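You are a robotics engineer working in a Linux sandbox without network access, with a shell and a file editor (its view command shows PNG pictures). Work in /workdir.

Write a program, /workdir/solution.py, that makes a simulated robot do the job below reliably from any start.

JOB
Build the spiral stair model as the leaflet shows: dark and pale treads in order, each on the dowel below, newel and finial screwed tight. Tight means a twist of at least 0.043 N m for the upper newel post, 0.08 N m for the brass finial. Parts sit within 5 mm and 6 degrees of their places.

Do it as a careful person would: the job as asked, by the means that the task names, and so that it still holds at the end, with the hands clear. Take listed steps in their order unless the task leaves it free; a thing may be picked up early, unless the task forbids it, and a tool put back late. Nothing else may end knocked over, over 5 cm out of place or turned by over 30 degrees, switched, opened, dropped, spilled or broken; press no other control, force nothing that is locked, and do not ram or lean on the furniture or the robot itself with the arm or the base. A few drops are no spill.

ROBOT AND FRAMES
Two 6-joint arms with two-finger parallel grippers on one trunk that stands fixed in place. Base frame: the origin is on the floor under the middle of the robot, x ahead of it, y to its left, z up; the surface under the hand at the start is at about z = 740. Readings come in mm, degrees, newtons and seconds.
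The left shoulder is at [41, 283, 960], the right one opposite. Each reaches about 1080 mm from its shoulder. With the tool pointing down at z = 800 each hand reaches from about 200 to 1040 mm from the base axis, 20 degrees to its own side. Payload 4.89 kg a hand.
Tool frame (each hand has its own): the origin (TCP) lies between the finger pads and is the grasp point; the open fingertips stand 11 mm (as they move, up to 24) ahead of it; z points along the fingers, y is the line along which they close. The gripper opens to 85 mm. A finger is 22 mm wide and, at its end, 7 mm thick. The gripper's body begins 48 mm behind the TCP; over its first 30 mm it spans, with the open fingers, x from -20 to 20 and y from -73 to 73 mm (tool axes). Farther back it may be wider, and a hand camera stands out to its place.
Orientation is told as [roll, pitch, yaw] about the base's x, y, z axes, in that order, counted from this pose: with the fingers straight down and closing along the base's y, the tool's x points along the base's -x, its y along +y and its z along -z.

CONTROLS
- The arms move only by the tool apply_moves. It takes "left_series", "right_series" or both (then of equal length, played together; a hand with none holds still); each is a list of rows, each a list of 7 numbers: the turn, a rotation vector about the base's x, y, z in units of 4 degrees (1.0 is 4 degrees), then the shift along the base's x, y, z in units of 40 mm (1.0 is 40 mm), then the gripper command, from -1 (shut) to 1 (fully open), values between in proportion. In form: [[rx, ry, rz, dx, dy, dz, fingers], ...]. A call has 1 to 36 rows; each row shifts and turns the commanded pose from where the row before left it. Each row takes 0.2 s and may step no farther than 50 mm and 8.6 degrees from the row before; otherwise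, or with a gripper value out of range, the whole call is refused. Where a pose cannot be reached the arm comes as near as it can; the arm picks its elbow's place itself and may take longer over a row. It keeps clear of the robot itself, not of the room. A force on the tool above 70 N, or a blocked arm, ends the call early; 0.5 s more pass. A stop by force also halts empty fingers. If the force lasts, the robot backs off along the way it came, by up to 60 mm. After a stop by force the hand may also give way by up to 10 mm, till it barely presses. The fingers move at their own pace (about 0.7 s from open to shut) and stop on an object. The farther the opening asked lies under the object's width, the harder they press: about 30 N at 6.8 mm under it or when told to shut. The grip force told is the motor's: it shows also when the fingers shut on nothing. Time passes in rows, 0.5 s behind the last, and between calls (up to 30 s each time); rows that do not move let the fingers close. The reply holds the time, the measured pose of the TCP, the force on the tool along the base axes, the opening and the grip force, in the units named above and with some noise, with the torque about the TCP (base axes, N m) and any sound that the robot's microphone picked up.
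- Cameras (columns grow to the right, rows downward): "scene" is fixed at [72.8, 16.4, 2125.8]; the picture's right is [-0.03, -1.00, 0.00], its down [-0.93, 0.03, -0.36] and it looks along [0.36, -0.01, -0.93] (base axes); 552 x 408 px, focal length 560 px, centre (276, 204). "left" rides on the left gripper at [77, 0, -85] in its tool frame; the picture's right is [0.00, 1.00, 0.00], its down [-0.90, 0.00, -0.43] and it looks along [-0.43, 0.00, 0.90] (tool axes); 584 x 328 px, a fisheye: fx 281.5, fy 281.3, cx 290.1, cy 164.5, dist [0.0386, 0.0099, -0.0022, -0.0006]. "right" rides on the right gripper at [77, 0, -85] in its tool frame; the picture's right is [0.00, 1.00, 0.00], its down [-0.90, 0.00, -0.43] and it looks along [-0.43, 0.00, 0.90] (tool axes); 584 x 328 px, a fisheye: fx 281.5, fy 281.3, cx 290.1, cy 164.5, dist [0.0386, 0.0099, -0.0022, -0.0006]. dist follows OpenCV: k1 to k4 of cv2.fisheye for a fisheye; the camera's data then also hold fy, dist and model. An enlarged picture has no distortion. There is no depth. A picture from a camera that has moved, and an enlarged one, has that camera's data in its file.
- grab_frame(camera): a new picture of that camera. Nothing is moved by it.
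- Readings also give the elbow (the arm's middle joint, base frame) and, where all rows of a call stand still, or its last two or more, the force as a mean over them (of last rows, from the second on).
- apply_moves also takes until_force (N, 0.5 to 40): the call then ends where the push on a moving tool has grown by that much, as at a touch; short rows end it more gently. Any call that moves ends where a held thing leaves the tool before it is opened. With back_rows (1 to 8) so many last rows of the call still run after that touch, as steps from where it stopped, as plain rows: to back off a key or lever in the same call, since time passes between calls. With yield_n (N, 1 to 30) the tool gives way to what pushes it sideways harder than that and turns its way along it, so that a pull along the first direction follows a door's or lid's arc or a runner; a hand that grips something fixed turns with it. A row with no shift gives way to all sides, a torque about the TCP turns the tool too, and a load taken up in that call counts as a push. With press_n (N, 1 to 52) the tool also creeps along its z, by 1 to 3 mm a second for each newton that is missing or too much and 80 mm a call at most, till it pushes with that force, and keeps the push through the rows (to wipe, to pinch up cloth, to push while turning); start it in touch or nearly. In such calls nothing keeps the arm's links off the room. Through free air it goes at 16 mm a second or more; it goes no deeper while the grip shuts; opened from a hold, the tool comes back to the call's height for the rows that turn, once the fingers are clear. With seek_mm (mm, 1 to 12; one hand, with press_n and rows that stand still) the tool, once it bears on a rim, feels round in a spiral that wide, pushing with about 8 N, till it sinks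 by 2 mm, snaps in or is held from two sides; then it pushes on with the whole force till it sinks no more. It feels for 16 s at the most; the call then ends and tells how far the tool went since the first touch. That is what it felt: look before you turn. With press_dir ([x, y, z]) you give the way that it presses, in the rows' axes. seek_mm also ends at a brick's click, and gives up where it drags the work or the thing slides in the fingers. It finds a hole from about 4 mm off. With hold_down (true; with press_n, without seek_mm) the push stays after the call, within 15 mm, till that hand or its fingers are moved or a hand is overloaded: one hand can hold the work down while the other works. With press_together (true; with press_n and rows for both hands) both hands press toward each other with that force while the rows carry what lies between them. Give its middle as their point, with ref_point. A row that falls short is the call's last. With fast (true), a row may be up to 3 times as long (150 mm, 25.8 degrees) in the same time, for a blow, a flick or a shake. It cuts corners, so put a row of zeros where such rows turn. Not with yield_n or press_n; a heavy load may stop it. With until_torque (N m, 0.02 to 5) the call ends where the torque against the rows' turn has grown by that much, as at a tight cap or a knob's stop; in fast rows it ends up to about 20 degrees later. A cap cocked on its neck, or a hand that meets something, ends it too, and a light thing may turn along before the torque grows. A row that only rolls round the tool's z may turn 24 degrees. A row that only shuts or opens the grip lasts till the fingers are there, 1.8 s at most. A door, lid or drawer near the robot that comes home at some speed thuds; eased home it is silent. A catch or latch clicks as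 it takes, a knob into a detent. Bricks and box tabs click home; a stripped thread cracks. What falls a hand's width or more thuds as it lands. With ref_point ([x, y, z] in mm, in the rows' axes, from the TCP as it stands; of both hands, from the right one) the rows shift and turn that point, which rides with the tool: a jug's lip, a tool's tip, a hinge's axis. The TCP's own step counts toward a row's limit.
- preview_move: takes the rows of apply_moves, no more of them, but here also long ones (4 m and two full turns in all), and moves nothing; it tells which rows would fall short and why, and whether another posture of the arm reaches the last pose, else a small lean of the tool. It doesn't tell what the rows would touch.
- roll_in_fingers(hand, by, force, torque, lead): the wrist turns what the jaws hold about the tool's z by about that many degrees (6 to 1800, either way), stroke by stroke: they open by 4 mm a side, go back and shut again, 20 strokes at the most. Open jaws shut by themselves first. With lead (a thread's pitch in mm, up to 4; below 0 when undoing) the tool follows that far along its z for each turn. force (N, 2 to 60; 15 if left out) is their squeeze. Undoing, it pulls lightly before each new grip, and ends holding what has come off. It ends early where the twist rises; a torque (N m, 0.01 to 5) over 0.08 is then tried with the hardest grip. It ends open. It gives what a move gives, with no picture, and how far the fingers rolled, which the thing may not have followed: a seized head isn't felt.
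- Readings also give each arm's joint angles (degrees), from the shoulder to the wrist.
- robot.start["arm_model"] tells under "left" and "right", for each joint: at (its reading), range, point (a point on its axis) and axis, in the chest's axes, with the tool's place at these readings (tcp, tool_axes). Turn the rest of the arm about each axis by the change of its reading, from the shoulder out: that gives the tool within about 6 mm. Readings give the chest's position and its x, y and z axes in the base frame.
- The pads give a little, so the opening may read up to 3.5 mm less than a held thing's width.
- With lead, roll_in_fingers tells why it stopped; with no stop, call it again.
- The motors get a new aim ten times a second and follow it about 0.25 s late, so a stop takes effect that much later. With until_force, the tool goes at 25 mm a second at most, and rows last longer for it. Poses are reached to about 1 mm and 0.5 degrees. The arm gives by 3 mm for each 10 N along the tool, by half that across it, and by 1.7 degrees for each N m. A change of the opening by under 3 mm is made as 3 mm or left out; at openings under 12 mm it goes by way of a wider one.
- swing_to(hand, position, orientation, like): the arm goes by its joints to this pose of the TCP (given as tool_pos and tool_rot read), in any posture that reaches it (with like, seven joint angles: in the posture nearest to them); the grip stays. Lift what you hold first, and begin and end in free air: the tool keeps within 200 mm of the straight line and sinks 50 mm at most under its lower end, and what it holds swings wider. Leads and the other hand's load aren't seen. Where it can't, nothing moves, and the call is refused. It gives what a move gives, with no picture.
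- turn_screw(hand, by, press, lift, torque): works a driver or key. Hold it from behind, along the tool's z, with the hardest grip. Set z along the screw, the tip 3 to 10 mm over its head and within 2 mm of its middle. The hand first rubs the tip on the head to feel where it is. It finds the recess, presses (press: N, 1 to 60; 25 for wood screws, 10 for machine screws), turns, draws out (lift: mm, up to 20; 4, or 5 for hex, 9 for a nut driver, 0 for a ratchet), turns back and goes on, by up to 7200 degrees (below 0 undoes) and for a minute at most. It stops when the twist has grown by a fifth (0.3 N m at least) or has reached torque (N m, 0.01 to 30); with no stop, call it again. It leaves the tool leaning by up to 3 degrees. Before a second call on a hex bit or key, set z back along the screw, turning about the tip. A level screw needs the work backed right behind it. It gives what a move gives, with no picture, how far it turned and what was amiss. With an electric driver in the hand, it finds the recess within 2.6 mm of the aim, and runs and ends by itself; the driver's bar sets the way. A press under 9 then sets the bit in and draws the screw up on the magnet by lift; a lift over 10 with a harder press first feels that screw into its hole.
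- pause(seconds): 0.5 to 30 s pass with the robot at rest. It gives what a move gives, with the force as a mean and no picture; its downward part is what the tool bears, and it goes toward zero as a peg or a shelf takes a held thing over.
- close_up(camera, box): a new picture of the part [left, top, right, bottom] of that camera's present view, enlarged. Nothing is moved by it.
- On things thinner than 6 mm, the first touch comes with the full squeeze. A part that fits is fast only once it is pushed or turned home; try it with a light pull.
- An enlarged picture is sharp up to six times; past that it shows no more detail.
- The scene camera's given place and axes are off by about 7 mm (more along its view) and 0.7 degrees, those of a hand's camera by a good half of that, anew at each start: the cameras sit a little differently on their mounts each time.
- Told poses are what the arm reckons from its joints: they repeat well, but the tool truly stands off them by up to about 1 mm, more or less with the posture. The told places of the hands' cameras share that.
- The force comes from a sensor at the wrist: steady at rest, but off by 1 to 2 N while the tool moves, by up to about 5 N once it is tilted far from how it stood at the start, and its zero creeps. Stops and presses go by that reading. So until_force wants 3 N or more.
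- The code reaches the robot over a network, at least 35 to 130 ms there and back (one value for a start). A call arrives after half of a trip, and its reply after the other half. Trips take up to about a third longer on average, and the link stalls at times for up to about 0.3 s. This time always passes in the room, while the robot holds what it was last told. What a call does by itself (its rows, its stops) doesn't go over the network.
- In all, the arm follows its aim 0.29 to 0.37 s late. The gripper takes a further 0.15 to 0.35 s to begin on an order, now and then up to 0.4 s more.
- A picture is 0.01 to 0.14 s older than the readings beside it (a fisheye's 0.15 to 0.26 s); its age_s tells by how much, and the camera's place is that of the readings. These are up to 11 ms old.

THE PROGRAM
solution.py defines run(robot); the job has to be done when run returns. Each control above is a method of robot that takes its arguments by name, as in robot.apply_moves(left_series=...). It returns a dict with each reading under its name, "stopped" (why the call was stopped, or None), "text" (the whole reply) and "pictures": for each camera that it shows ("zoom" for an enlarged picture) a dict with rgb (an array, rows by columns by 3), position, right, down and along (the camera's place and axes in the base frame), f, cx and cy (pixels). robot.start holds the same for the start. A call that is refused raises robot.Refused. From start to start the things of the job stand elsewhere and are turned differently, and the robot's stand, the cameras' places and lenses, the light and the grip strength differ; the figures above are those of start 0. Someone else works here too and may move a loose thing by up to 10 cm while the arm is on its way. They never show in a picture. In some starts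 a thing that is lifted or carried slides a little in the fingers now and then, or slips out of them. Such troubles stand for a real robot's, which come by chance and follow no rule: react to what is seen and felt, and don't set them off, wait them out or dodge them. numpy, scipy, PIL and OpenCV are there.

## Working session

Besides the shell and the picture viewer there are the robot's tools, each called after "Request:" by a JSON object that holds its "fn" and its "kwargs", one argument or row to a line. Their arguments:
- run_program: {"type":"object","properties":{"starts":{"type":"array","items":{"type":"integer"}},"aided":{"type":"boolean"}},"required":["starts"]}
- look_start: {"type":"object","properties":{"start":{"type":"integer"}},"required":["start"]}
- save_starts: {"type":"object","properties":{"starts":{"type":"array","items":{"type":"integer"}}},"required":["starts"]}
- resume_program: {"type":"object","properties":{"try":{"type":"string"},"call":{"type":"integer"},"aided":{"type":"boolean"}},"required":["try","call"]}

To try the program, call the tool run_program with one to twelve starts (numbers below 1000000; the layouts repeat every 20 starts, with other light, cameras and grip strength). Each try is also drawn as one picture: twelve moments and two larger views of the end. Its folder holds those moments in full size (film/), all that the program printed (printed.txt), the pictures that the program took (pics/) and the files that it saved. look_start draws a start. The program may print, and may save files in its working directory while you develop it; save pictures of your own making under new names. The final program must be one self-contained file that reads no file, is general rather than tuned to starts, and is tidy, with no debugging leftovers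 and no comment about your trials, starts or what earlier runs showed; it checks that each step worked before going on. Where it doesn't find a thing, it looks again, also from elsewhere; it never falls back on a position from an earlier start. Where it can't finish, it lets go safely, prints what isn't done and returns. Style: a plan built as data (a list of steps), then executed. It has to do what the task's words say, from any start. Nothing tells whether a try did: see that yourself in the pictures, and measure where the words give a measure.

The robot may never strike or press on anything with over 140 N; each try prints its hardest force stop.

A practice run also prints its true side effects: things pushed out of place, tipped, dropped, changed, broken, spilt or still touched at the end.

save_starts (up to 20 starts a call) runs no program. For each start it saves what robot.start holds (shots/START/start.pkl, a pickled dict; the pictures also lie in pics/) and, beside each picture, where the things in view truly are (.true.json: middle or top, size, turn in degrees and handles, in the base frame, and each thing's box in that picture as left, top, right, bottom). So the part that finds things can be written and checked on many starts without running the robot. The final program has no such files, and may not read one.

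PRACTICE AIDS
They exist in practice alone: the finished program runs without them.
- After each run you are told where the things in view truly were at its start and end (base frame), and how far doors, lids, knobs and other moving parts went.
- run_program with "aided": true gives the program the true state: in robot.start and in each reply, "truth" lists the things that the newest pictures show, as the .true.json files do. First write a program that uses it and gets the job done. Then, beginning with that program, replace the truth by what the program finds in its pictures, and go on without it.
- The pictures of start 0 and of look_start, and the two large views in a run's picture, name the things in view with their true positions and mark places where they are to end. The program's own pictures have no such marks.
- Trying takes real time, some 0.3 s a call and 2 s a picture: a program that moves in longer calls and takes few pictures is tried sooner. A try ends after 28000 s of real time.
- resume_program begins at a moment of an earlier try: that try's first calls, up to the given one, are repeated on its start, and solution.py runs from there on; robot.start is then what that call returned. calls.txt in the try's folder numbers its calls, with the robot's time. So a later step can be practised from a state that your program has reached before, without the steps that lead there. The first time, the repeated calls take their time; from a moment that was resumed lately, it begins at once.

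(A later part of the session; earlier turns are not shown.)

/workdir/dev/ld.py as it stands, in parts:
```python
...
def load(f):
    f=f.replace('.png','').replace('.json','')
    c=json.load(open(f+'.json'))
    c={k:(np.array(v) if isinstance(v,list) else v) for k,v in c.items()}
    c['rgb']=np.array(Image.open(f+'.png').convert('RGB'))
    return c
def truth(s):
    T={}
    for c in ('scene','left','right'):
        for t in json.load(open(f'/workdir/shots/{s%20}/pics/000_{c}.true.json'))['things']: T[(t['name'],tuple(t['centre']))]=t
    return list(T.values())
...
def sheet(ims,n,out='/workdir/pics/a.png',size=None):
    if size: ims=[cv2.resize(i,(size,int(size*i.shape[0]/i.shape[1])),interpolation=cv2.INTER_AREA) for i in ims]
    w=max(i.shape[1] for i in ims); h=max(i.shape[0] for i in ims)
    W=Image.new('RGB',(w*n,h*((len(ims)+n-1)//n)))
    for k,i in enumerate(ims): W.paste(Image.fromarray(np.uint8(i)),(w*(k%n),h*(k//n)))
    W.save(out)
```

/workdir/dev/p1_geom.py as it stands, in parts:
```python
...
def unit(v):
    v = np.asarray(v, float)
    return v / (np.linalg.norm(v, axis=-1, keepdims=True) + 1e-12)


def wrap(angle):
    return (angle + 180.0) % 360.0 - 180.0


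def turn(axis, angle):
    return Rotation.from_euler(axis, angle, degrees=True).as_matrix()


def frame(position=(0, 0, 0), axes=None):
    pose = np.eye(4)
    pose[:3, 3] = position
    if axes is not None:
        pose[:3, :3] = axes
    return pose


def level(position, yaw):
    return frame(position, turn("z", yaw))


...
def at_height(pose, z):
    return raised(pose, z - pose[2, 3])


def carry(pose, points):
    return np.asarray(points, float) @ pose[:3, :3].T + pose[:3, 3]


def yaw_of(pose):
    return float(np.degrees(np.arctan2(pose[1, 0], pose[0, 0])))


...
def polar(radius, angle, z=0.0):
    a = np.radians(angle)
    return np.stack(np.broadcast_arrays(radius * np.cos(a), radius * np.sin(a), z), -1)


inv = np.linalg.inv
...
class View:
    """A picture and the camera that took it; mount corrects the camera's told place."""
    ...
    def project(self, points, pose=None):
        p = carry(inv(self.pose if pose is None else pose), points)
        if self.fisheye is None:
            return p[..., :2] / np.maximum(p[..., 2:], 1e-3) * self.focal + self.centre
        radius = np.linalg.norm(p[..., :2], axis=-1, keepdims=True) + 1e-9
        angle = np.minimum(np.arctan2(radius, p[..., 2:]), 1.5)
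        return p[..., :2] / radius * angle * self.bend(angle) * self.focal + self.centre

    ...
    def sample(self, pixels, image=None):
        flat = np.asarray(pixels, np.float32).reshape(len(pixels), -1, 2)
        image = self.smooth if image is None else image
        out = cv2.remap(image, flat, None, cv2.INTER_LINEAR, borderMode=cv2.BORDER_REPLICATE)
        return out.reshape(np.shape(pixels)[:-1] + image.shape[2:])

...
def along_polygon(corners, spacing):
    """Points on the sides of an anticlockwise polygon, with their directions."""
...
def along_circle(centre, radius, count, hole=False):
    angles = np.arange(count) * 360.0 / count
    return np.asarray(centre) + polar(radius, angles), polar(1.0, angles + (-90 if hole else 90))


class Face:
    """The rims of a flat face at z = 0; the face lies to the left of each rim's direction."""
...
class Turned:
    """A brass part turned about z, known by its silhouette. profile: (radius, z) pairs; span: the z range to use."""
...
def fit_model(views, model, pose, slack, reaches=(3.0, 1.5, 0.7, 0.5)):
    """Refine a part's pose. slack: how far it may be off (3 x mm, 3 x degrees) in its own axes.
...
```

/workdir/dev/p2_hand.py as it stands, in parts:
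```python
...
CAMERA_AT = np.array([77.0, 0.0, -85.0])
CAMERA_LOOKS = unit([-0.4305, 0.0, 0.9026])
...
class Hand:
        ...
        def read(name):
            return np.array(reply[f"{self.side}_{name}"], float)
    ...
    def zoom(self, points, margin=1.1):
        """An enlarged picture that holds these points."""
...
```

View /workdir/pics/a.png

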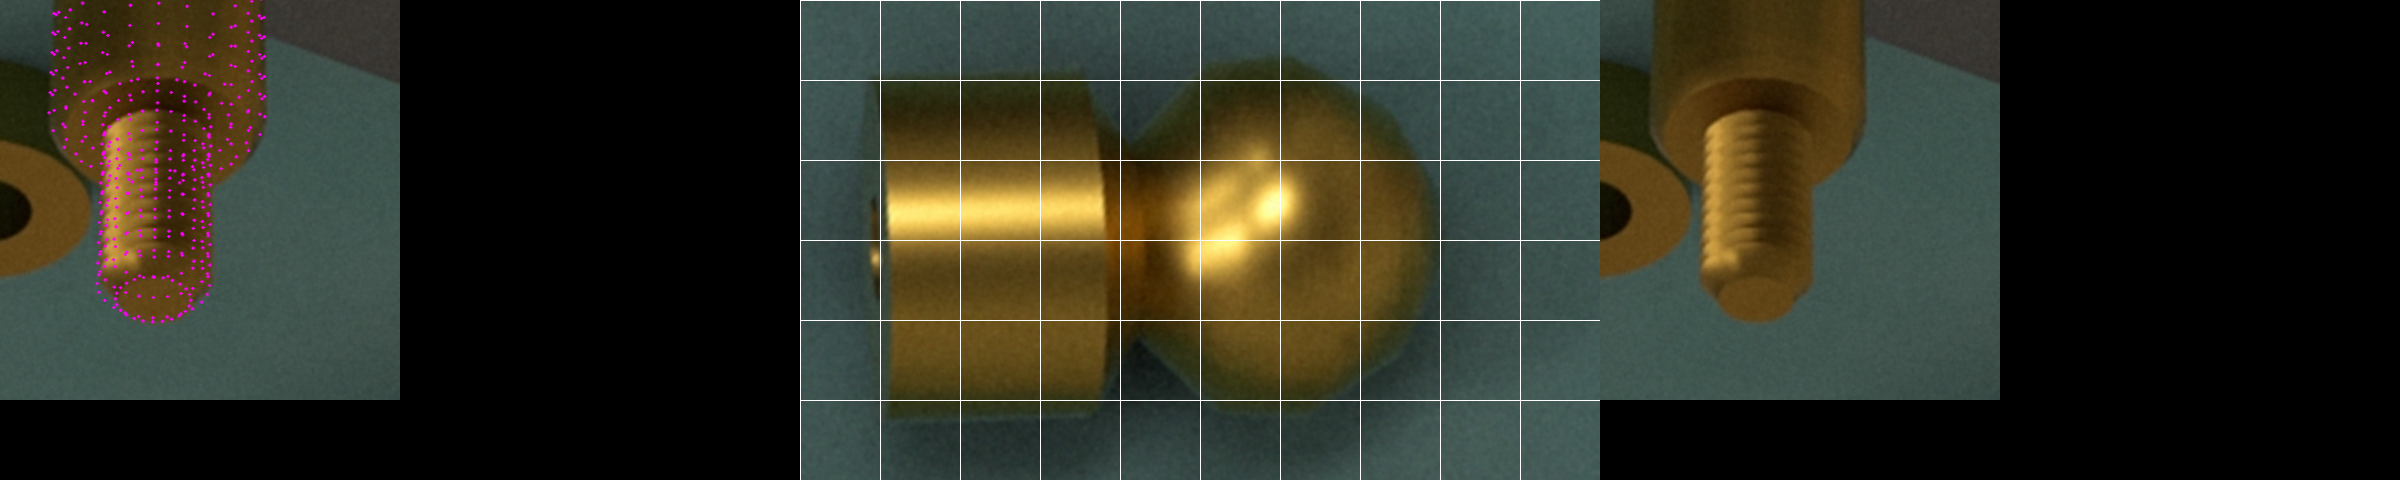

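```bash
cd /workdir
cd dev; cat > p1b_kit.py <<'E'


# ---------------------------------------------------------------- the kit (mm, degrees)

TABLE = 740.0
THICK = 16.0
PLINTH_TOP = TABLE + 22.0
LOWER_SHOULDER = PLINTH_TOP + 106.0
POST_LENGTH = 114.0
UPPER_SHOULDER = LOWER_SHOULDER + POST_LENGTH
STUD = 13.0
COLLAR_HEIGHT = 12.0
FINIAL_RADIUS = 10.6
STEP_ANGLE = 24.0
HOLE = polar(42.0, -STEP_ANGLE / 2)
DOWEL = polar(42.0, STEP_ANGLE / 2)
DOWEL_HEIGHT = 7.0

TREAD = np.r_[polar(92.0, np.linspace(-13, 13, 5)), polar(16.0, np.arange(90, 271, 22.5))]
LANDING = np.r_[[[115, -16, 0], [115, 38, 0], [12, 38, 0]], polar(16.0, np.arange(112.5, 271, 22.5))]
PLINTH = polar(95 * np.sqrt(2), np.arange(45, 360, 90))
STAND = polar(21 * np.sqrt(2), np.arange(45, 360, 90))
LEAFLET_WIDTH, LEAFLET_DEPTH, LEAFLET_HEIGHT = 430.0, 155.0, 270.0
POST_PROFILE = [(6, -POST_LENGTH), (6, -1.2), (5, 0), (3, 0), (3, STUD - 1.5), (2, STUD - 0.3)]
FINIAL_PROFILE = [(10.5, 0), (10.5, 13.5), (6, 15.5), (10.2, 20.3), (10.6, 25.5), (7.5, 31), (1, 34.3)]

BORE_RIMS = along_circle((0, 0, 0), 6.23, 32, True), along_circle(HOLE, 3.0, 16, True)
TREAD_FACE = Face(along_polygon(TREAD, 2.0), *BORE_RIMS)
LANDING_FACE = Face(along_polygon(LANDING, 2.0), *BORE_RIMS)
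PLINTH_FACE = Face(along_polygon(PLINTH, 5.0))
COLLAR_FACE = Face(along_circle((0, 0, 0), 13.0, 64), along_circle((0, 0, 0), 6.2, 32, True))
POST_SHAPE = Turned(POST_PROFILE)
FINIAL_SHAPE = Turned(FINIAL_PROFILE)
MODELS = {"pale": TREAD_FACE, "dark": TREAD_FACE, "landing": LANDING_FACE, "collar": COLLAR_FACE,
          "post": POST_SHAPE, "finial": FINIAL_SHAPE, "plinth": PLINTH_FACE}


def grid(*axes):
    return np.stack(np.meshgrid(*axes, indexing="ij"), -1).reshape(-1, len(axes))


def slab(outline, bottom):
    """Points all over a flat part whose top is at z = 0."""
    middle = outline.mean(0)
    rim = along_polygon(outline, 4.0)[0]
    return np.concatenate([outline, rim, rim + [0, 0, bottom]] + [middle + s * (rim[::3] - middle) for s in (0.3, 0.65)])


def rod(radius, bottom, top):
    return polar(radius, np.arange(0, 360, 45), np.linspace(bottom, top, int((top - bottom) / 5) + 2)[:, None]).reshape(-1, 3)


def leaflet_body():
    y, s = grid(np.linspace(-0.5, 0.5, 45) * (LEAFLET_WIDTH + 20), np.linspace(0, 2, 50)).T
    return np.c_[s * LEAFLET_DEPTH, y, (1 - abs(1 - s)) * LEAFLET_HEIGHT]


TREAD_BODY = np.r_[slab(TREAD, -THICK), [DOWEL + [0, 0, DOWEL_HEIGHT]]]
BODIES = {"pale": TREAD_BODY, "dark": TREAD_BODY,
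          "landing": np.r_[slab(LANDING, -THICK), grid(np.linspace(38, 113, 16), [34.5], np.linspace(6, 42, 7))],
          "collar": rod(13, -COLLAR_HEIGHT, 0), "post": np.r_[rod(6, -POST_LENGTH, 0), rod(3, 0, STUD)],
          "finial": rod(FINIAL_RADIUS, 0, 34.5), "plinth": np.r_[slab(PLINTH, TABLE - PLINTH_TOP), rod(6, 0, 106), rod(3, 106, 106 + STUD)],
          "stand": slab(STAND, -22), "leaflet": leaflet_body()}


class Part:
    def __init__(self, kind, pose):
        self.kind, self.pose = kind, pose

    def body(self):
        return carry(self.pose, BODIES[self.kind])

    def middle(self):
        body = self.body()
        return (body.max(0) + body.min(0)) / 2


def lying_finial(middle, yaw):
    """A finial on its side with its ball toward yaw."""
    return frame([middle[0], middle[1], TABLE + FINIAL_RADIUS], turn("z", yaw) @ turn("y", 90)) @ frame([0, 0, -17])
E
cat > p3_find.py <<'E'


# ---------------------------------------------------------------- finding things on the table

CELL = 2.0
CHART_X, CHART_Y = np.arange(150, 1200, CELL), np.arange(-750, 750, CELL)
FLAT = (9, 9, 0.3, 0.1, 0.1, 12)


def tints(view):
    """Redness, blueness and brightness of each pixel, as logarithms counted from the table's green."""
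    light = np.log(view.smooth + 3)
    tint = np.stack([light[..., 0] - light[..., 1], light[..., 2] - light[..., 1], light[..., 1]], -1)
    green = (tint[..., 0] < -0.15) & (tint[..., 1] > -0.25) & (tint[..., 2] > 3.6)
    return tint - (np.median(tint[green], axis=0) if green.sum() > 500 else np.float32([-0.31, -0.03, 4.6]))


def materials(tint):
    red, blue, light = np.moveaxis(tint, -1, 0)
    table = (red < 0.15) & (blue > -0.25)
    brass = (blue < -0.52) & (red < 0.5 - 0.3 * blue)
    plain = ~table & (blue > -0.16) & (red < 0.43)
    cherry = ~brass & (red > 0.73)
    return {"table": table, "brass": brass, "grey": plain & (light < 0.15), "paper": plain & (light > 0.15),
            "cherry": cherry, "wood": ~(table | brass | plain | cherry)}


def hide(view, clusters):
    """Mark the pixels behind these clusters of points as unusable."""
    view.hidden = np.zeros(view.rgb.shape[:2], np.uint8)
    for points in clusters:
        pixels = np.int32(np.clip(view.project(points), -8000, 8000))
        cv2.fillConvexPoly(view.hidden, cv2.convexHull(pixels), 1)
    return view


def shows(view, points):
    pixels = view.project(points)
    return view.inside(pixels, 4) & (view.sample(pixels, view.hidden) == 0)


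class Chart:
    """A map of the table: for each material, the share of the views that show it at each place."""

    def __init__(self, views, z):
        self.z = z
        places = np.stack(np.broadcast_arrays(CHART_X[:, None], CHART_Y, z), -1)
        votes, count = {}, 0
        for view in views:
            seen = shows(view, places)
            count = count + seen
            for name, there in materials(view.sample(view.project(places), tints(view))).items():
                votes[name] = votes.get(name, 0) + (there & seen)
        self.share = {name: np.float32(v / np.maximum(count, 1)) for name, v in votes.items()}

    @staticmethod
    def cells(points):
        return (np.asarray(points)[..., :2] - [CHART_X[0], CHART_Y[0]]) / CELL

    def at(self, name, points):
        i, j = np.clip(np.round(self.cells(points)), 0, [len(CHART_X) - 1, len(CHART_Y) - 1]).astype(int).T
        return self.share[name][i, j]

    def search(self, field, outline, yaws, least, most, around=None):
        """Poses at which the outline lies on the field, with none of it (or with `around`) next to the outline."""
        middle = (outline.max(0) + outline.min(0)) / 2
        half = int(np.linalg.norm(outline - middle, axis=1).max() / CELL) + 9
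        scores = []
        for yaw in yaws:
            inside = np.zeros((2 * half + 1,) * 2, np.uint8)
            corners = carry(level((0, 0, 0), yaw), outline - middle)[:, 1::-1] / CELL + half
            cv2.fillPoly(inside, [np.int32(np.round(corners))], 1)
            distance = cv2.distanceTransform(1 - inside, cv2.DIST_L2, 3) * CELL
            ring = (distance > 5) & (distance < 13)
            score = cv2.filter2D(field, -1, np.float32(inside / inside.sum() - (around is None) * ring / ring.sum()))
            scores.append(score if around is None else score * cv2.filter2D(around, -1, np.float32(ring / ring.sum())))
        best, which, found = np.max(scores, axis=0), np.argmax(scores, axis=0), []
        while len(found) < most and best.max() > least:
            i, j = np.unravel_index(best.argmax(), best.shape)
            found.append(level((CHART_X[i], CHART_Y[j], self.z), yaws[which[i, j]]) @ frame(-middle))
            taken = self.cells(carry(found[-1], outline))[:, ::-1]
            cv2.polylines(best, [np.int32(taken)], True, 0, 12)
            cv2.fillPoly(best, [np.int32(taken)], 0)
        return found

    def blobs(self, name, smallest, largest):
        """Middle and long direction of each patch of that material with an area between these (square mm)."""
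        mask = cv2.morphologyEx(np.uint8(self.share[name] > 0.45), cv2.MORPH_CLOSE, np.ones((3, 3), np.uint8))
        count, labels = cv2.connectedComponents(mask)
        for label in range(1, count):
            i, j = np.nonzero(labels == label)
            if smallest < len(i) * CELL ** 2 < largest:
                xy = np.c_[CHART_X[i], CHART_Y[j]]
                long = np.linalg.eigh(np.cov(xy.T))[1][:, 1]
                yield xy.mean(0), float(np.degrees(np.arctan2(long[1], long[0])))


def best_views(views, points, count=2):
    """The views that show these points whole and most nearly from above."""
    def merit(view):
        return shows(view, points).mean() + 0.3 * unit(view.pose[:3, 3] - points.mean(0))[2]
    ranked = sorted(views, key=merit, reverse=True)
    return ranked[:1] + [view for view in ranked[1:count] if shows(view, points).all()]


def best_fit(views, guesses, reaches=(8, 6, 4, 2, 1)):
    """Of several guesses at a part on the table, the one that the pictures confirm best, and that share."""
    fits = []
    for part in guesses:
        lying = abs(part.pose[2, 2]) < 0.5
        slack = (0.3, 9, 9, 25, 0.1, 0.1) if lying else FLAT
        pose, share = fit_model(views, MODELS[part.kind], part.pose, slack, reaches)
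        fits.append((Part(part.kind, pose), share))
    return max(fits, key=lambda fit: fit[1])


def shade_of(view, pose):
    """Whether the tread at this pose is dark or pale."""
    spots = carry(pose, grid([15, 25, 60, 70, 80], [-8, 0, 8], [0]))
    red, blue, light = np.median(view.sample(view.project(spots), tints(view)), axis=0)
    return "pale" if light - 3 * (red + blue) > -0.68 else "dark"


def find_flat_parts(views, chart):
    found = []
    for kind, material, outline, most in (("pale", "wood", TREAD, 16), ("landing", "cherry", LANDING, 2)):
        about = frame((outline.max(0) + outline.min(0)) / 2)
        for pose in chart.search(chart.share[material], outline, np.arange(0, 360, 7.5), 0.4, most):
            pose = at_height(pose, TABLE + THICK)
            seen = best_views(views, carry(pose, outline), 1)
            guesses = [Part(kind, pose @ about @ level((0, 0, 0), yaw) @ inv(about)) for yaw in (0, 180)]
            part, share = best_fit(seen, guesses)
            if share > 0.65:
                found.append(Part(shade_of(seen[0], part.pose), part.pose) if kind == "pale" else part)
    return found


def find_small_parts(views, chart, keep_off):
    fits = []
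    for xy, yaw in chart.blobs("brass", 150, 1300):
        if all(np.linalg.norm(xy - centre) > radius for centre, radius in keep_off):
            seen = best_views(views, rod(25, 0, 1) + [*xy, TABLE], 1)
            guesses = [Part("collar", level([*xy, TABLE + COLLAR_HEIGHT], 0)), Part("finial", level([*xy, TABLE], 0))]
            guesses += [Part("finial", lying_finial(xy, yaw + by)) for by in (0, 180, 45, 225, -45, 135)]
            fits.append(best_fit(seen, guesses, (6, 4, 2, 1)))
    best = {part.kind: part for part, share in sorted(fits, key=lambda fit: fit[1]) if share > 0.45}
    return list(best.values())


def find_fixtures(views, chart):
    """The plinth (its yaw is known only up to a quarter turn), the post's stand and the leaflet."""
    top = Chart(views, PLINTH_TOP)
    grey, found = top.share["grey"] + 0.7 * top.share["brass"], []
    for pose in top.search(grey, PLINTH, np.arange(0, 90, 5.0), 0.45, 1, top.share["table"]):
        found.append(best_fit(best_views(views, carry(pose, PLINTH)), [Part("plinth", pose)])[0])
    found += [Part("stand", pose) for pose in top.search(grey, STAND, np.arange(0, 90, 15.0), 0.45, 1, top.share["table"])]
    floor = Chart(views, TABLE)
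    ahead = np.roll(floor.share["table"], int(14 / CELL), axis=0)
    strip = np.array([[0, -1, 0], [8, -1, 0], [8, 1, 0], [0, 1, 0]]) * [1, LEAFLET_WIDTH / 2, 1]
    found += [Part("leaflet", pose) for pose in floor.search(floor.share["paper"] * ahead, strip, np.arange(-40, 41, 2.0), 0.2, 1)]
    return found
E
cat > t_find.py <<'E'
from ld import *; import time
exec(''.join(open(f).read() for f in ('p1_geom.py','p1b_kit.py','p2_hand.py','p3_find.py')))
ims=[]
for d in sys.argv[1:]:
    s=int(d.split('start')[1]); t0=time.time()
    views=[View(load(f)) for f in sorted(glob.glob(f'../runs/{d}/pics/*zoom.png'))[:8]]
    for v in views:
        T=v.told@inv(frame(CAMERA_AT,np.array([[0,1,0],[-.9026,0,-.4305],CAMERA_LOOKS]).T))
        hide(v,[carry(T,grid([-16,17],[sg*36,sg*64],[-30,16])) for sg in (1,-1)]+[carry(T,grid([-20,25],[sg*25,sg*80],[-60,-22])) for sg in (1,-1)]+[carry(T,grid([-20,22],[-40,40],[-60,-44]))])
    ch=Chart(views,TABLE+9)
    fx=find_fixtures(views,ch)
    ps=fx+find_flat_parts(views,ch)+find_small_parts(views,ch,[(p.pose[:2,3],100 if p.kind=='plinth' else 28) for p in fx if p.kind!='leaflet'])
    print(d,round(time.time()-t0,1),[ (k,sum(p.kind==k for p in ps)) for k in BODIES])
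    errs=[]
    for t in truth(s):
        k=[k for k in ('dark','pale','landing','collar','plinth','post') if k in t['name']][0]; k='stand' if k=='post' else k
        c=[(np.linalg.norm(carry(p.pose,(BODIES[k].max(0)+BODIES[k].min(0))/2)[:2]-t['centre'][:2]),wrap(yaw_of(p.pose)-t['yaw'])) for p in ps if p.kind==k]
        errs.append(k[:2]+':%.0f/%.0f'%min(c) if c else k+' MISSING')
    print('  ',' '.join(errs))
    S=ch.share; im=np.uint8(255*np.clip(np.stack([S['wood']+S['cherry']+S['brass']+.8*S['paper']+.3*S['grey'],.3*S['table']+.6*S['wood']+S['brass']+.8*S['paper']+.3*S['grey'],.8*S['paper']+.6*S['grey']],-1),0,1)).copy()
    for p in ps:
        b=p.body(); b=b[b[:,2]<800]
        for i,j in ch.cells(b).astype(int):
            if 0<=i<im.shape[0] and 0<=j<im.shape[1]: im[i,j]=(0,120,255)
    ims.append(im)
sheet(ims,2)
E
python3 t_find.py 008_start0 008_start2 008_start7 008_start18
```

```text
008_start0 6.9 [('pale', 9), ('dark', 3), ('landing', 1), ('collar', 0), ('post', 0), ('finial', 1), ('plinth', 1), ('stand', 1), ('leaflet', 1)]
   pl:1/90 da:1/-0 pa:2/0 pa:1/1 pa:0/-0 da:1/1 pa:0/0 pa:2/1 pa:2/0 da:2/0 pa:1/0 pa:2/-1 pa:2/-0 la:0/0 collar MISSING st:4/90
008_start2 6.3 [('pale', 9), ('dark', 3), ('landing', 1), ('collar', 1), ('post', 0), ('finial', 1), ('plinth', 1), ('stand', 1), ('leaflet', 1)]
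   pl:4/90 da:5/0 pa:3/0 pa:11/-0 pa:4/0 da:11/-0 pa:6/-0 pa:10/-0 pa:4/-0 da:11/0 pa:10/-0 pa:4/-0 pa:11/-0 la:4/0 co:11/146 st:6/90
008_start7 6.7 [('pale', 9), ('dark', 3), ('landing', 1), ('collar', 1), ('post', 0), ('finial', 0), ('plinth', 1), ('stand', 1), ('leaflet', 1)]
   pl:5/-1 da:7/-1 pa:6/-1 pa:3/0 pa:7/-1 da:6/0 pa:6/-0 pa:4/0 pa:4/-1 da:8/-0 pa:4/0 pa:6/-1 pa:5/0 la:8/-1 co:8/177 st:8/90
008_start18 6.3 [('pale', 9), ('dark', 2), ('landing', 1), ('collar', 0), ('post', 0), ('finial', 0), ('plinth', 1), ('stand', 1), ('leaflet', 1)]
   pl:4/90 da:535/165 pa:5/0 pa:6/0 pa:2/0 da:5/-0 pa:8/-0 pa:4/0 pa:2/0 da:5/-0 pa:5/-0 pa:8/0 pa:5/0 la:1/-0 collar MISSING st:4/90
```

View /workdir/pics/a.png

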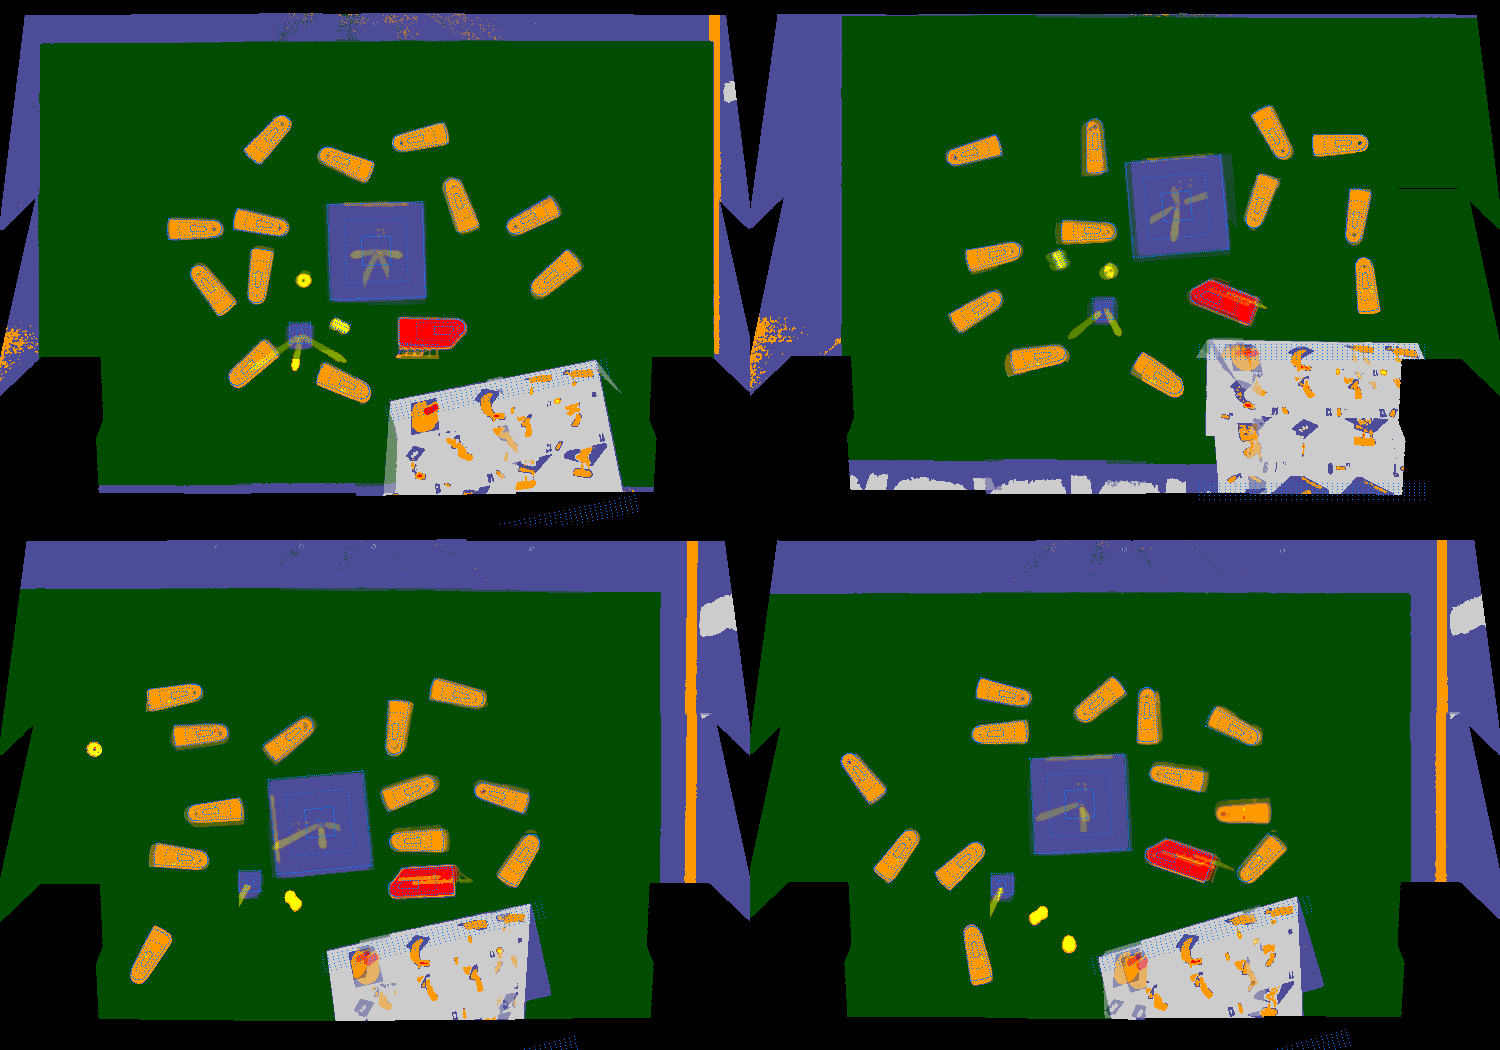

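```bash
cd /workdir; ls; ls dev; cat dev/p1_geom.py
```

```text
dev
mont.py
pics
runs
shots
solution.py
start0
base.py
col.py
ld.py
m0.npy
m1.py
m2.py
m3.py
p1_geom.py
p1b_kit.py
p2_hand.py
p3_find.py
reach.py
t_find.py
x1.py
import cv2
import numpy as np
from scipy.optimize import least_squares, linear_sum_assignment
from scipy.spatial.transform import Rotation


# ---------------------------------------------------------------- frames

def unit(v):
    v = np.asarray(v, float)
    return v / (np.linalg.norm(v, axis=-1, keepdims=True) + 1e-12)


def wrap(angle):
    return (angle + 180.0) % 360.0 - 180.0


def turn(axis, angle):
    return Rotation.from_euler(axis, angle, degrees=True).as_matrix()


def frame(position=(0, 0, 0), axes=None):
    pose = np.eye(4)
    pose[:3, 3] = position
    if axes is not None:
        pose[:3, :3] = axes
    return pose


def level(position, yaw):
    return frame(position, turn("z", yaw))


def nudge(six):
    """A small motion: shift in mm, then rotation vector in degrees."""
    return frame(six[:3], Rotation.from_rotvec(six[3:6], degrees=True).as_matrix())


def shifted(pose, by):
    return frame(by) @ pose


def raised(pose, by):
    return shifted(pose, (0, 0, by))


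def at_height(pose, z):
    return raised(pose, z - pose[2, 3])


def carry(pose, points):
    return np.asarray(points, float) @ pose[:3, :3].T + pose[:3, 3]


def yaw_of(pose):
    return float(np.degrees(np.arctan2(pose[1, 0], pose[0, 0])))


def tilt_of(pose):
    return float(np.degrees(np.arccos(np.clip(pose[2, 2], -1, 1))))


def polar(radius, angle, z=0.0):
    a = np.radians(angle)
    return np.stack(np.broadcast_arrays(radius * np.cos(a), radius * np.sin(a), z), -1)


inv = np.linalg.inv
DOWN = np.diag([-1.0, 1.0, -1.0])


def tool(position, yaw, lean=0.0):
    """Tool pose with the fingers down; a positive lean lifts the camera's side."""
    return frame(position, turn("z", yaw) @ turn("y", lean) @ DOWN)


# ---------------------------------------------------------------- pictures

class View:
    """A picture and the camera that took it; mount corrects the camera's told place."""

    def __init__(self, data, mount=None):
        self.rgb = np.asarray(data["rgb"], np.float32)[..., :3]
        axes = np.array([data["right"], data["down"], data["along"]], float).T
        self.told = frame(data["position"], Rotation.from_matrix(axes).as_matrix())
        self.pose = self.told if mount is None else self.told @ mount
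        self.focal = np.array([data["f"], data.get("fy", data["f"])], float)
        self.centre = np.array([data["cx"], data["cy"]], float)
        self.fisheye = np.array(data["dist"], float) if data.get("model") == "fisheye" else None
        self.size = np.array(self.rgb.shape[1::-1])
        self.smooth = cv2.GaussianBlur(self.rgb, (0, 0), 0.8)
        if self.fisheye is None:
            self.centre -= 0.5

    def bend(self, angle):
        return np.polyval(np.r_[self.fisheye[::-1], 1.0], angle * angle)

    def project(self, points, pose=None):
        p = carry(inv(self.pose if pose is None else pose), points)
        if self.fisheye is None:
            return p[..., :2] / np.maximum(p[..., 2:], 1e-3) * self.focal + self.centre
        radius = np.linalg.norm(p[..., :2], axis=-1, keepdims=True) + 1e-9
        angle = np.minimum(np.arctan2(radius, p[..., 2:]), 1.5)
        return p[..., :2] / radius * angle * self.bend(angle) * self.focal + self.centre

    def rays(self, pixels):
        xy = (np.asarray(pixels, float) - self.centre) / self.focal
        if self.fisheye is None:
            z = np.ones_like(xy[..., :1])
        else:
            angle = bent = np.linalg.norm(xy, axis=-1, keepdims=True) + 1e-9
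            for _ in range(8):
                angle = bent / self.bend(angle)
            xy, z = xy / bent * np.sin(angle), np.cos(angle)
        return unit(np.concatenate([xy, z], -1) @ self.pose[:3, :3].T)

    def on_plane(self, pixels, z):
        rays, eye = self.rays(pixels), self.pose[:3, 3]
        return eye + rays * (z - eye[2]) / rays[..., 2:]

    def inside(self, pixels, margin=2):
        return np.all((pixels >= margin) & (pixels <= self.size - 1 - margin), axis=-1)

    def sample(self, pixels, image=None):
        flat = np.asarray(pixels, np.float32).reshape(len(pixels), -1, 2)
        image = self.smooth if image is None else image
        out = cv2.remap(image, flat, None, cv2.INTER_LINEAR, borderMode=cv2.BORDER_REPLICATE)
        return out.reshape(np.shape(pixels)[:-1] + image.shape[2:])

    def scale(self, point):
        """Pixels for a millimetre at that point."""
        return self.focal[0] / np.linalg.norm(np.asarray(point) - self.pose[:3, 3])


# ---------------------------------------------------------------- models that are fitted to the edges in a picture

def along_polygon(corners, spacing):
    """Points on the sides of an anticlockwise polygon, with their directions."""
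    points, directions = [], []
    for a, b in zip(corners, np.roll(corners, -1, axis=0)):
        count = max(1, int(round(np.linalg.norm(b - a) / spacing)))
        for share in (np.arange(count) + 0.5) / count:
            points.append(a + share * (b - a))
            directions.append(unit(b - a))
    return np.array(points), np.array(directions)


def along_circle(centre, radius, count, hole=False):
    angles = np.arange(count) * 360.0 / count
    return np.asarray(centre) + polar(radius, angles), polar(1.0, angles + (-90 if hole else 90))


class Face:
    """The rims of a flat face at z = 0; the face lies to the left of each rim's direction."""

    def __init__(self, *rims):
        self.points, self.directions = (np.concatenate(part) for part in zip(*rims))

    def edges(self, view, pose):
        """Model points on edges, and the outward direction of each in the picture."""
        def image(points):
            return view.project(carry(pose, points))
        pixels = image(self.points)
        normal = unit(image(self.points + 0.1 * self.directions) - pixels)[:, ::-1] * [1, -1]
        outward = image(self.points + 0.1 * np.cross(self.directions, [0, 0, 1.0])) - pixels
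        return self.points, normal * np.sign(np.sum(outward * normal, axis=1))[:, None]

    @staticmethod
    def cue(colour):
        """How much each place across an edge looks like the first end of the face's colour."""
        face = colour[:, :4].mean(axis=1, keepdims=True)
        away = np.linalg.norm(colour - face, axis=2) / (np.linalg.norm(face, axis=2) + 20)
        before = np.maximum.accumulate(np.pad(away, ((0, 0), (6, 0)))[:, :-10], axis=1)
        return (away[:, 4:] - away[:, :-4]) / (1 + (before / 0.12) ** 2)


class Turned:
    """A brass part turned about z, known by its silhouette. profile: (radius, z) pairs; span: the z range to use."""

    def __init__(self, profile, span=(-1e3, 1e3)):
        profile = np.array(profile, float)
        dense = np.concatenate([np.linspace(a, b, int(np.linalg.norm(b - a) / 1.5) + 2)[:-1]
                                for a, b in zip(profile, profile[1:])] + [profile[-1:]])
        self.hull, self.rings = (polar(p[:, :1], np.arange(0, 360, 7.5), p[:, 1:]) for p in (profile, dense))
        self.points = self.rings[(dense[:, 1] >= span[0]) & (dense[:, 1] <= span[1])].reshape(-1, 3)

    def mask(self, view, pose):
        mask = np.zeros(view.rgb.shape[:2], np.uint8)
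        rings = np.clip(view.project(carry(pose, self.hull)), -4000, 4000)
        for a, b in zip(rings, rings[1:]):
            cv2.fillConvexPoly(mask, cv2.convexHull(np.int32(np.round(16 * np.r_[a, b]))), 1, cv2.LINE_8, 4)
        return mask.astype(np.float32)

    def edges(self, view, pose):
        soft = cv2.GaussianBlur(self.mask(view, pose), (0, 0), 1.5)
        pixels = view.project(carry(pose, self.points))
        keep = np.flatnonzero(view.inside(pixels) & (view.sample(pixels, soft) < 0.7))
        keep = keep[np.unique(np.round(pixels[keep] / 3), axis=0, return_index=True)[1]]
        if not len(keep):
            return np.zeros((0, 3)), np.zeros((0, 2))
        slope = [view.sample(pixels[keep] - d, soft) - view.sample(pixels[keep] + d, soft) for d in np.eye(2)]
        return self.points[keep], unit(np.stack(slope, -1))

    @staticmethod
    def cue(colour):
        """Brass has less blue in it than anything round it."""
        blue = (colour[..., 2] + 3) / (colour[..., 1] + 8)
        return 0.4 * (blue[:, 4:] - blue[:, :-4]) * (blue[:, :-4] < 0.62)


def match_edges(view, model, pose, reach):
    """Look across each model edge, up to reach mm. Returns (points, pixels, normals) and how many were in view."""
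    points, normal = model.edges(view, pose)
    if not len(points):
        return (points, normal, normal), 0
    pixels = view.project(carry(pose, points))
    span = int(np.clip(reach * view.scale(pose[:3, 3]), 2, 45)) + 3
    offsets = np.arange(-span, span + 0.1, 0.5)
    line = pixels[:, None] + offsets[:, None] * normal[:, None]
    tangent = normal[:, None, ::-1] * [1, -1]
    colour = np.mean([view.sample(line + k * tangent) for k in (-2.4, -1.2, 0, 1.2, 2.4)], axis=0)
    cue = model.cue(colour)
    change = np.linalg.norm(colour[:, 4:] - colour[:, :-4], axis=2)
    rows, last = np.arange(len(points)), cue.shape[1] - 2
    best = np.clip(cue.argmax(axis=1), 1, last)
    for _ in range(4):
        best = np.clip(best - 1 + np.argmax([change[rows, best + k] for k in (-1, 0, 1)], axis=0), 1, last)
    a, b, c = (change[rows, best + k] for k in (-1, 0, 1))
    offset = offsets[best + 2] + 0.5 * np.clip(0.5 * (a - c) / np.minimum(a - 2 * b + c, -1e-9), -1, 1)
    seen = view.inside(line[:, 0]) & view.inside(line[:, -1])
    good = seen & (cue.max(axis=1) > 0.02) & (best > 1) & (best < last)
    return (points[good], (pixels + offset[:, None] * normal)[good], normal[good]), int(seen.sum())


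def misses(view, matches, pose, camera=None):
    """How far, in mm, the model's edges lie from the matched ones."""
    points, pixels, normal = matches
    return np.sum((view.project(carry(pose, points), camera) - pixels) * normal, axis=1) / view.scale(pose[:3, 3])


def fit_model(views, model, pose, slack, reaches=(3.0, 1.5, 0.7, 0.5)):
    """Refine a part's pose. slack: how far it may be off (3 x mm, 3 x degrees) in its own axes.

    Returns the pose and the share of the model's edges that the pictures confirm.
    """
    start, six, share, slack = pose, np.zeros(6), 0.0, np.array(slack, float)
    pixel = 1 / views[0].scale(pose[:3, 3])
    for reach in reaches:
        matches, seen = zip(*(match_edges(view, model, pose, reach) for view in views))
        if sum(len(m[0]) for m in matches) < 12:
            return start, 0.0

        def errors(x):
            return np.concatenate([misses(view, m, start @ nudge(x)) for view, m in zip(views, matches)])

        grain = max(0.15 * reach, 0.35 * pixel)
        six = least_squares(lambda x: np.r_[errors(x) / np.sqrt(grain ** 2 + errors(x) ** 2 / 2), x / slack], six,
                            x_scale=np.minimum(slack, 1.0), max_nfev=15, ftol=1e-4).x
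        pose = start @ nudge(six)
        share = np.sum(np.abs(errors(six)) < max(0.25, pixel)) / max(sum(seen), 60)
    return pose, float(share)
```

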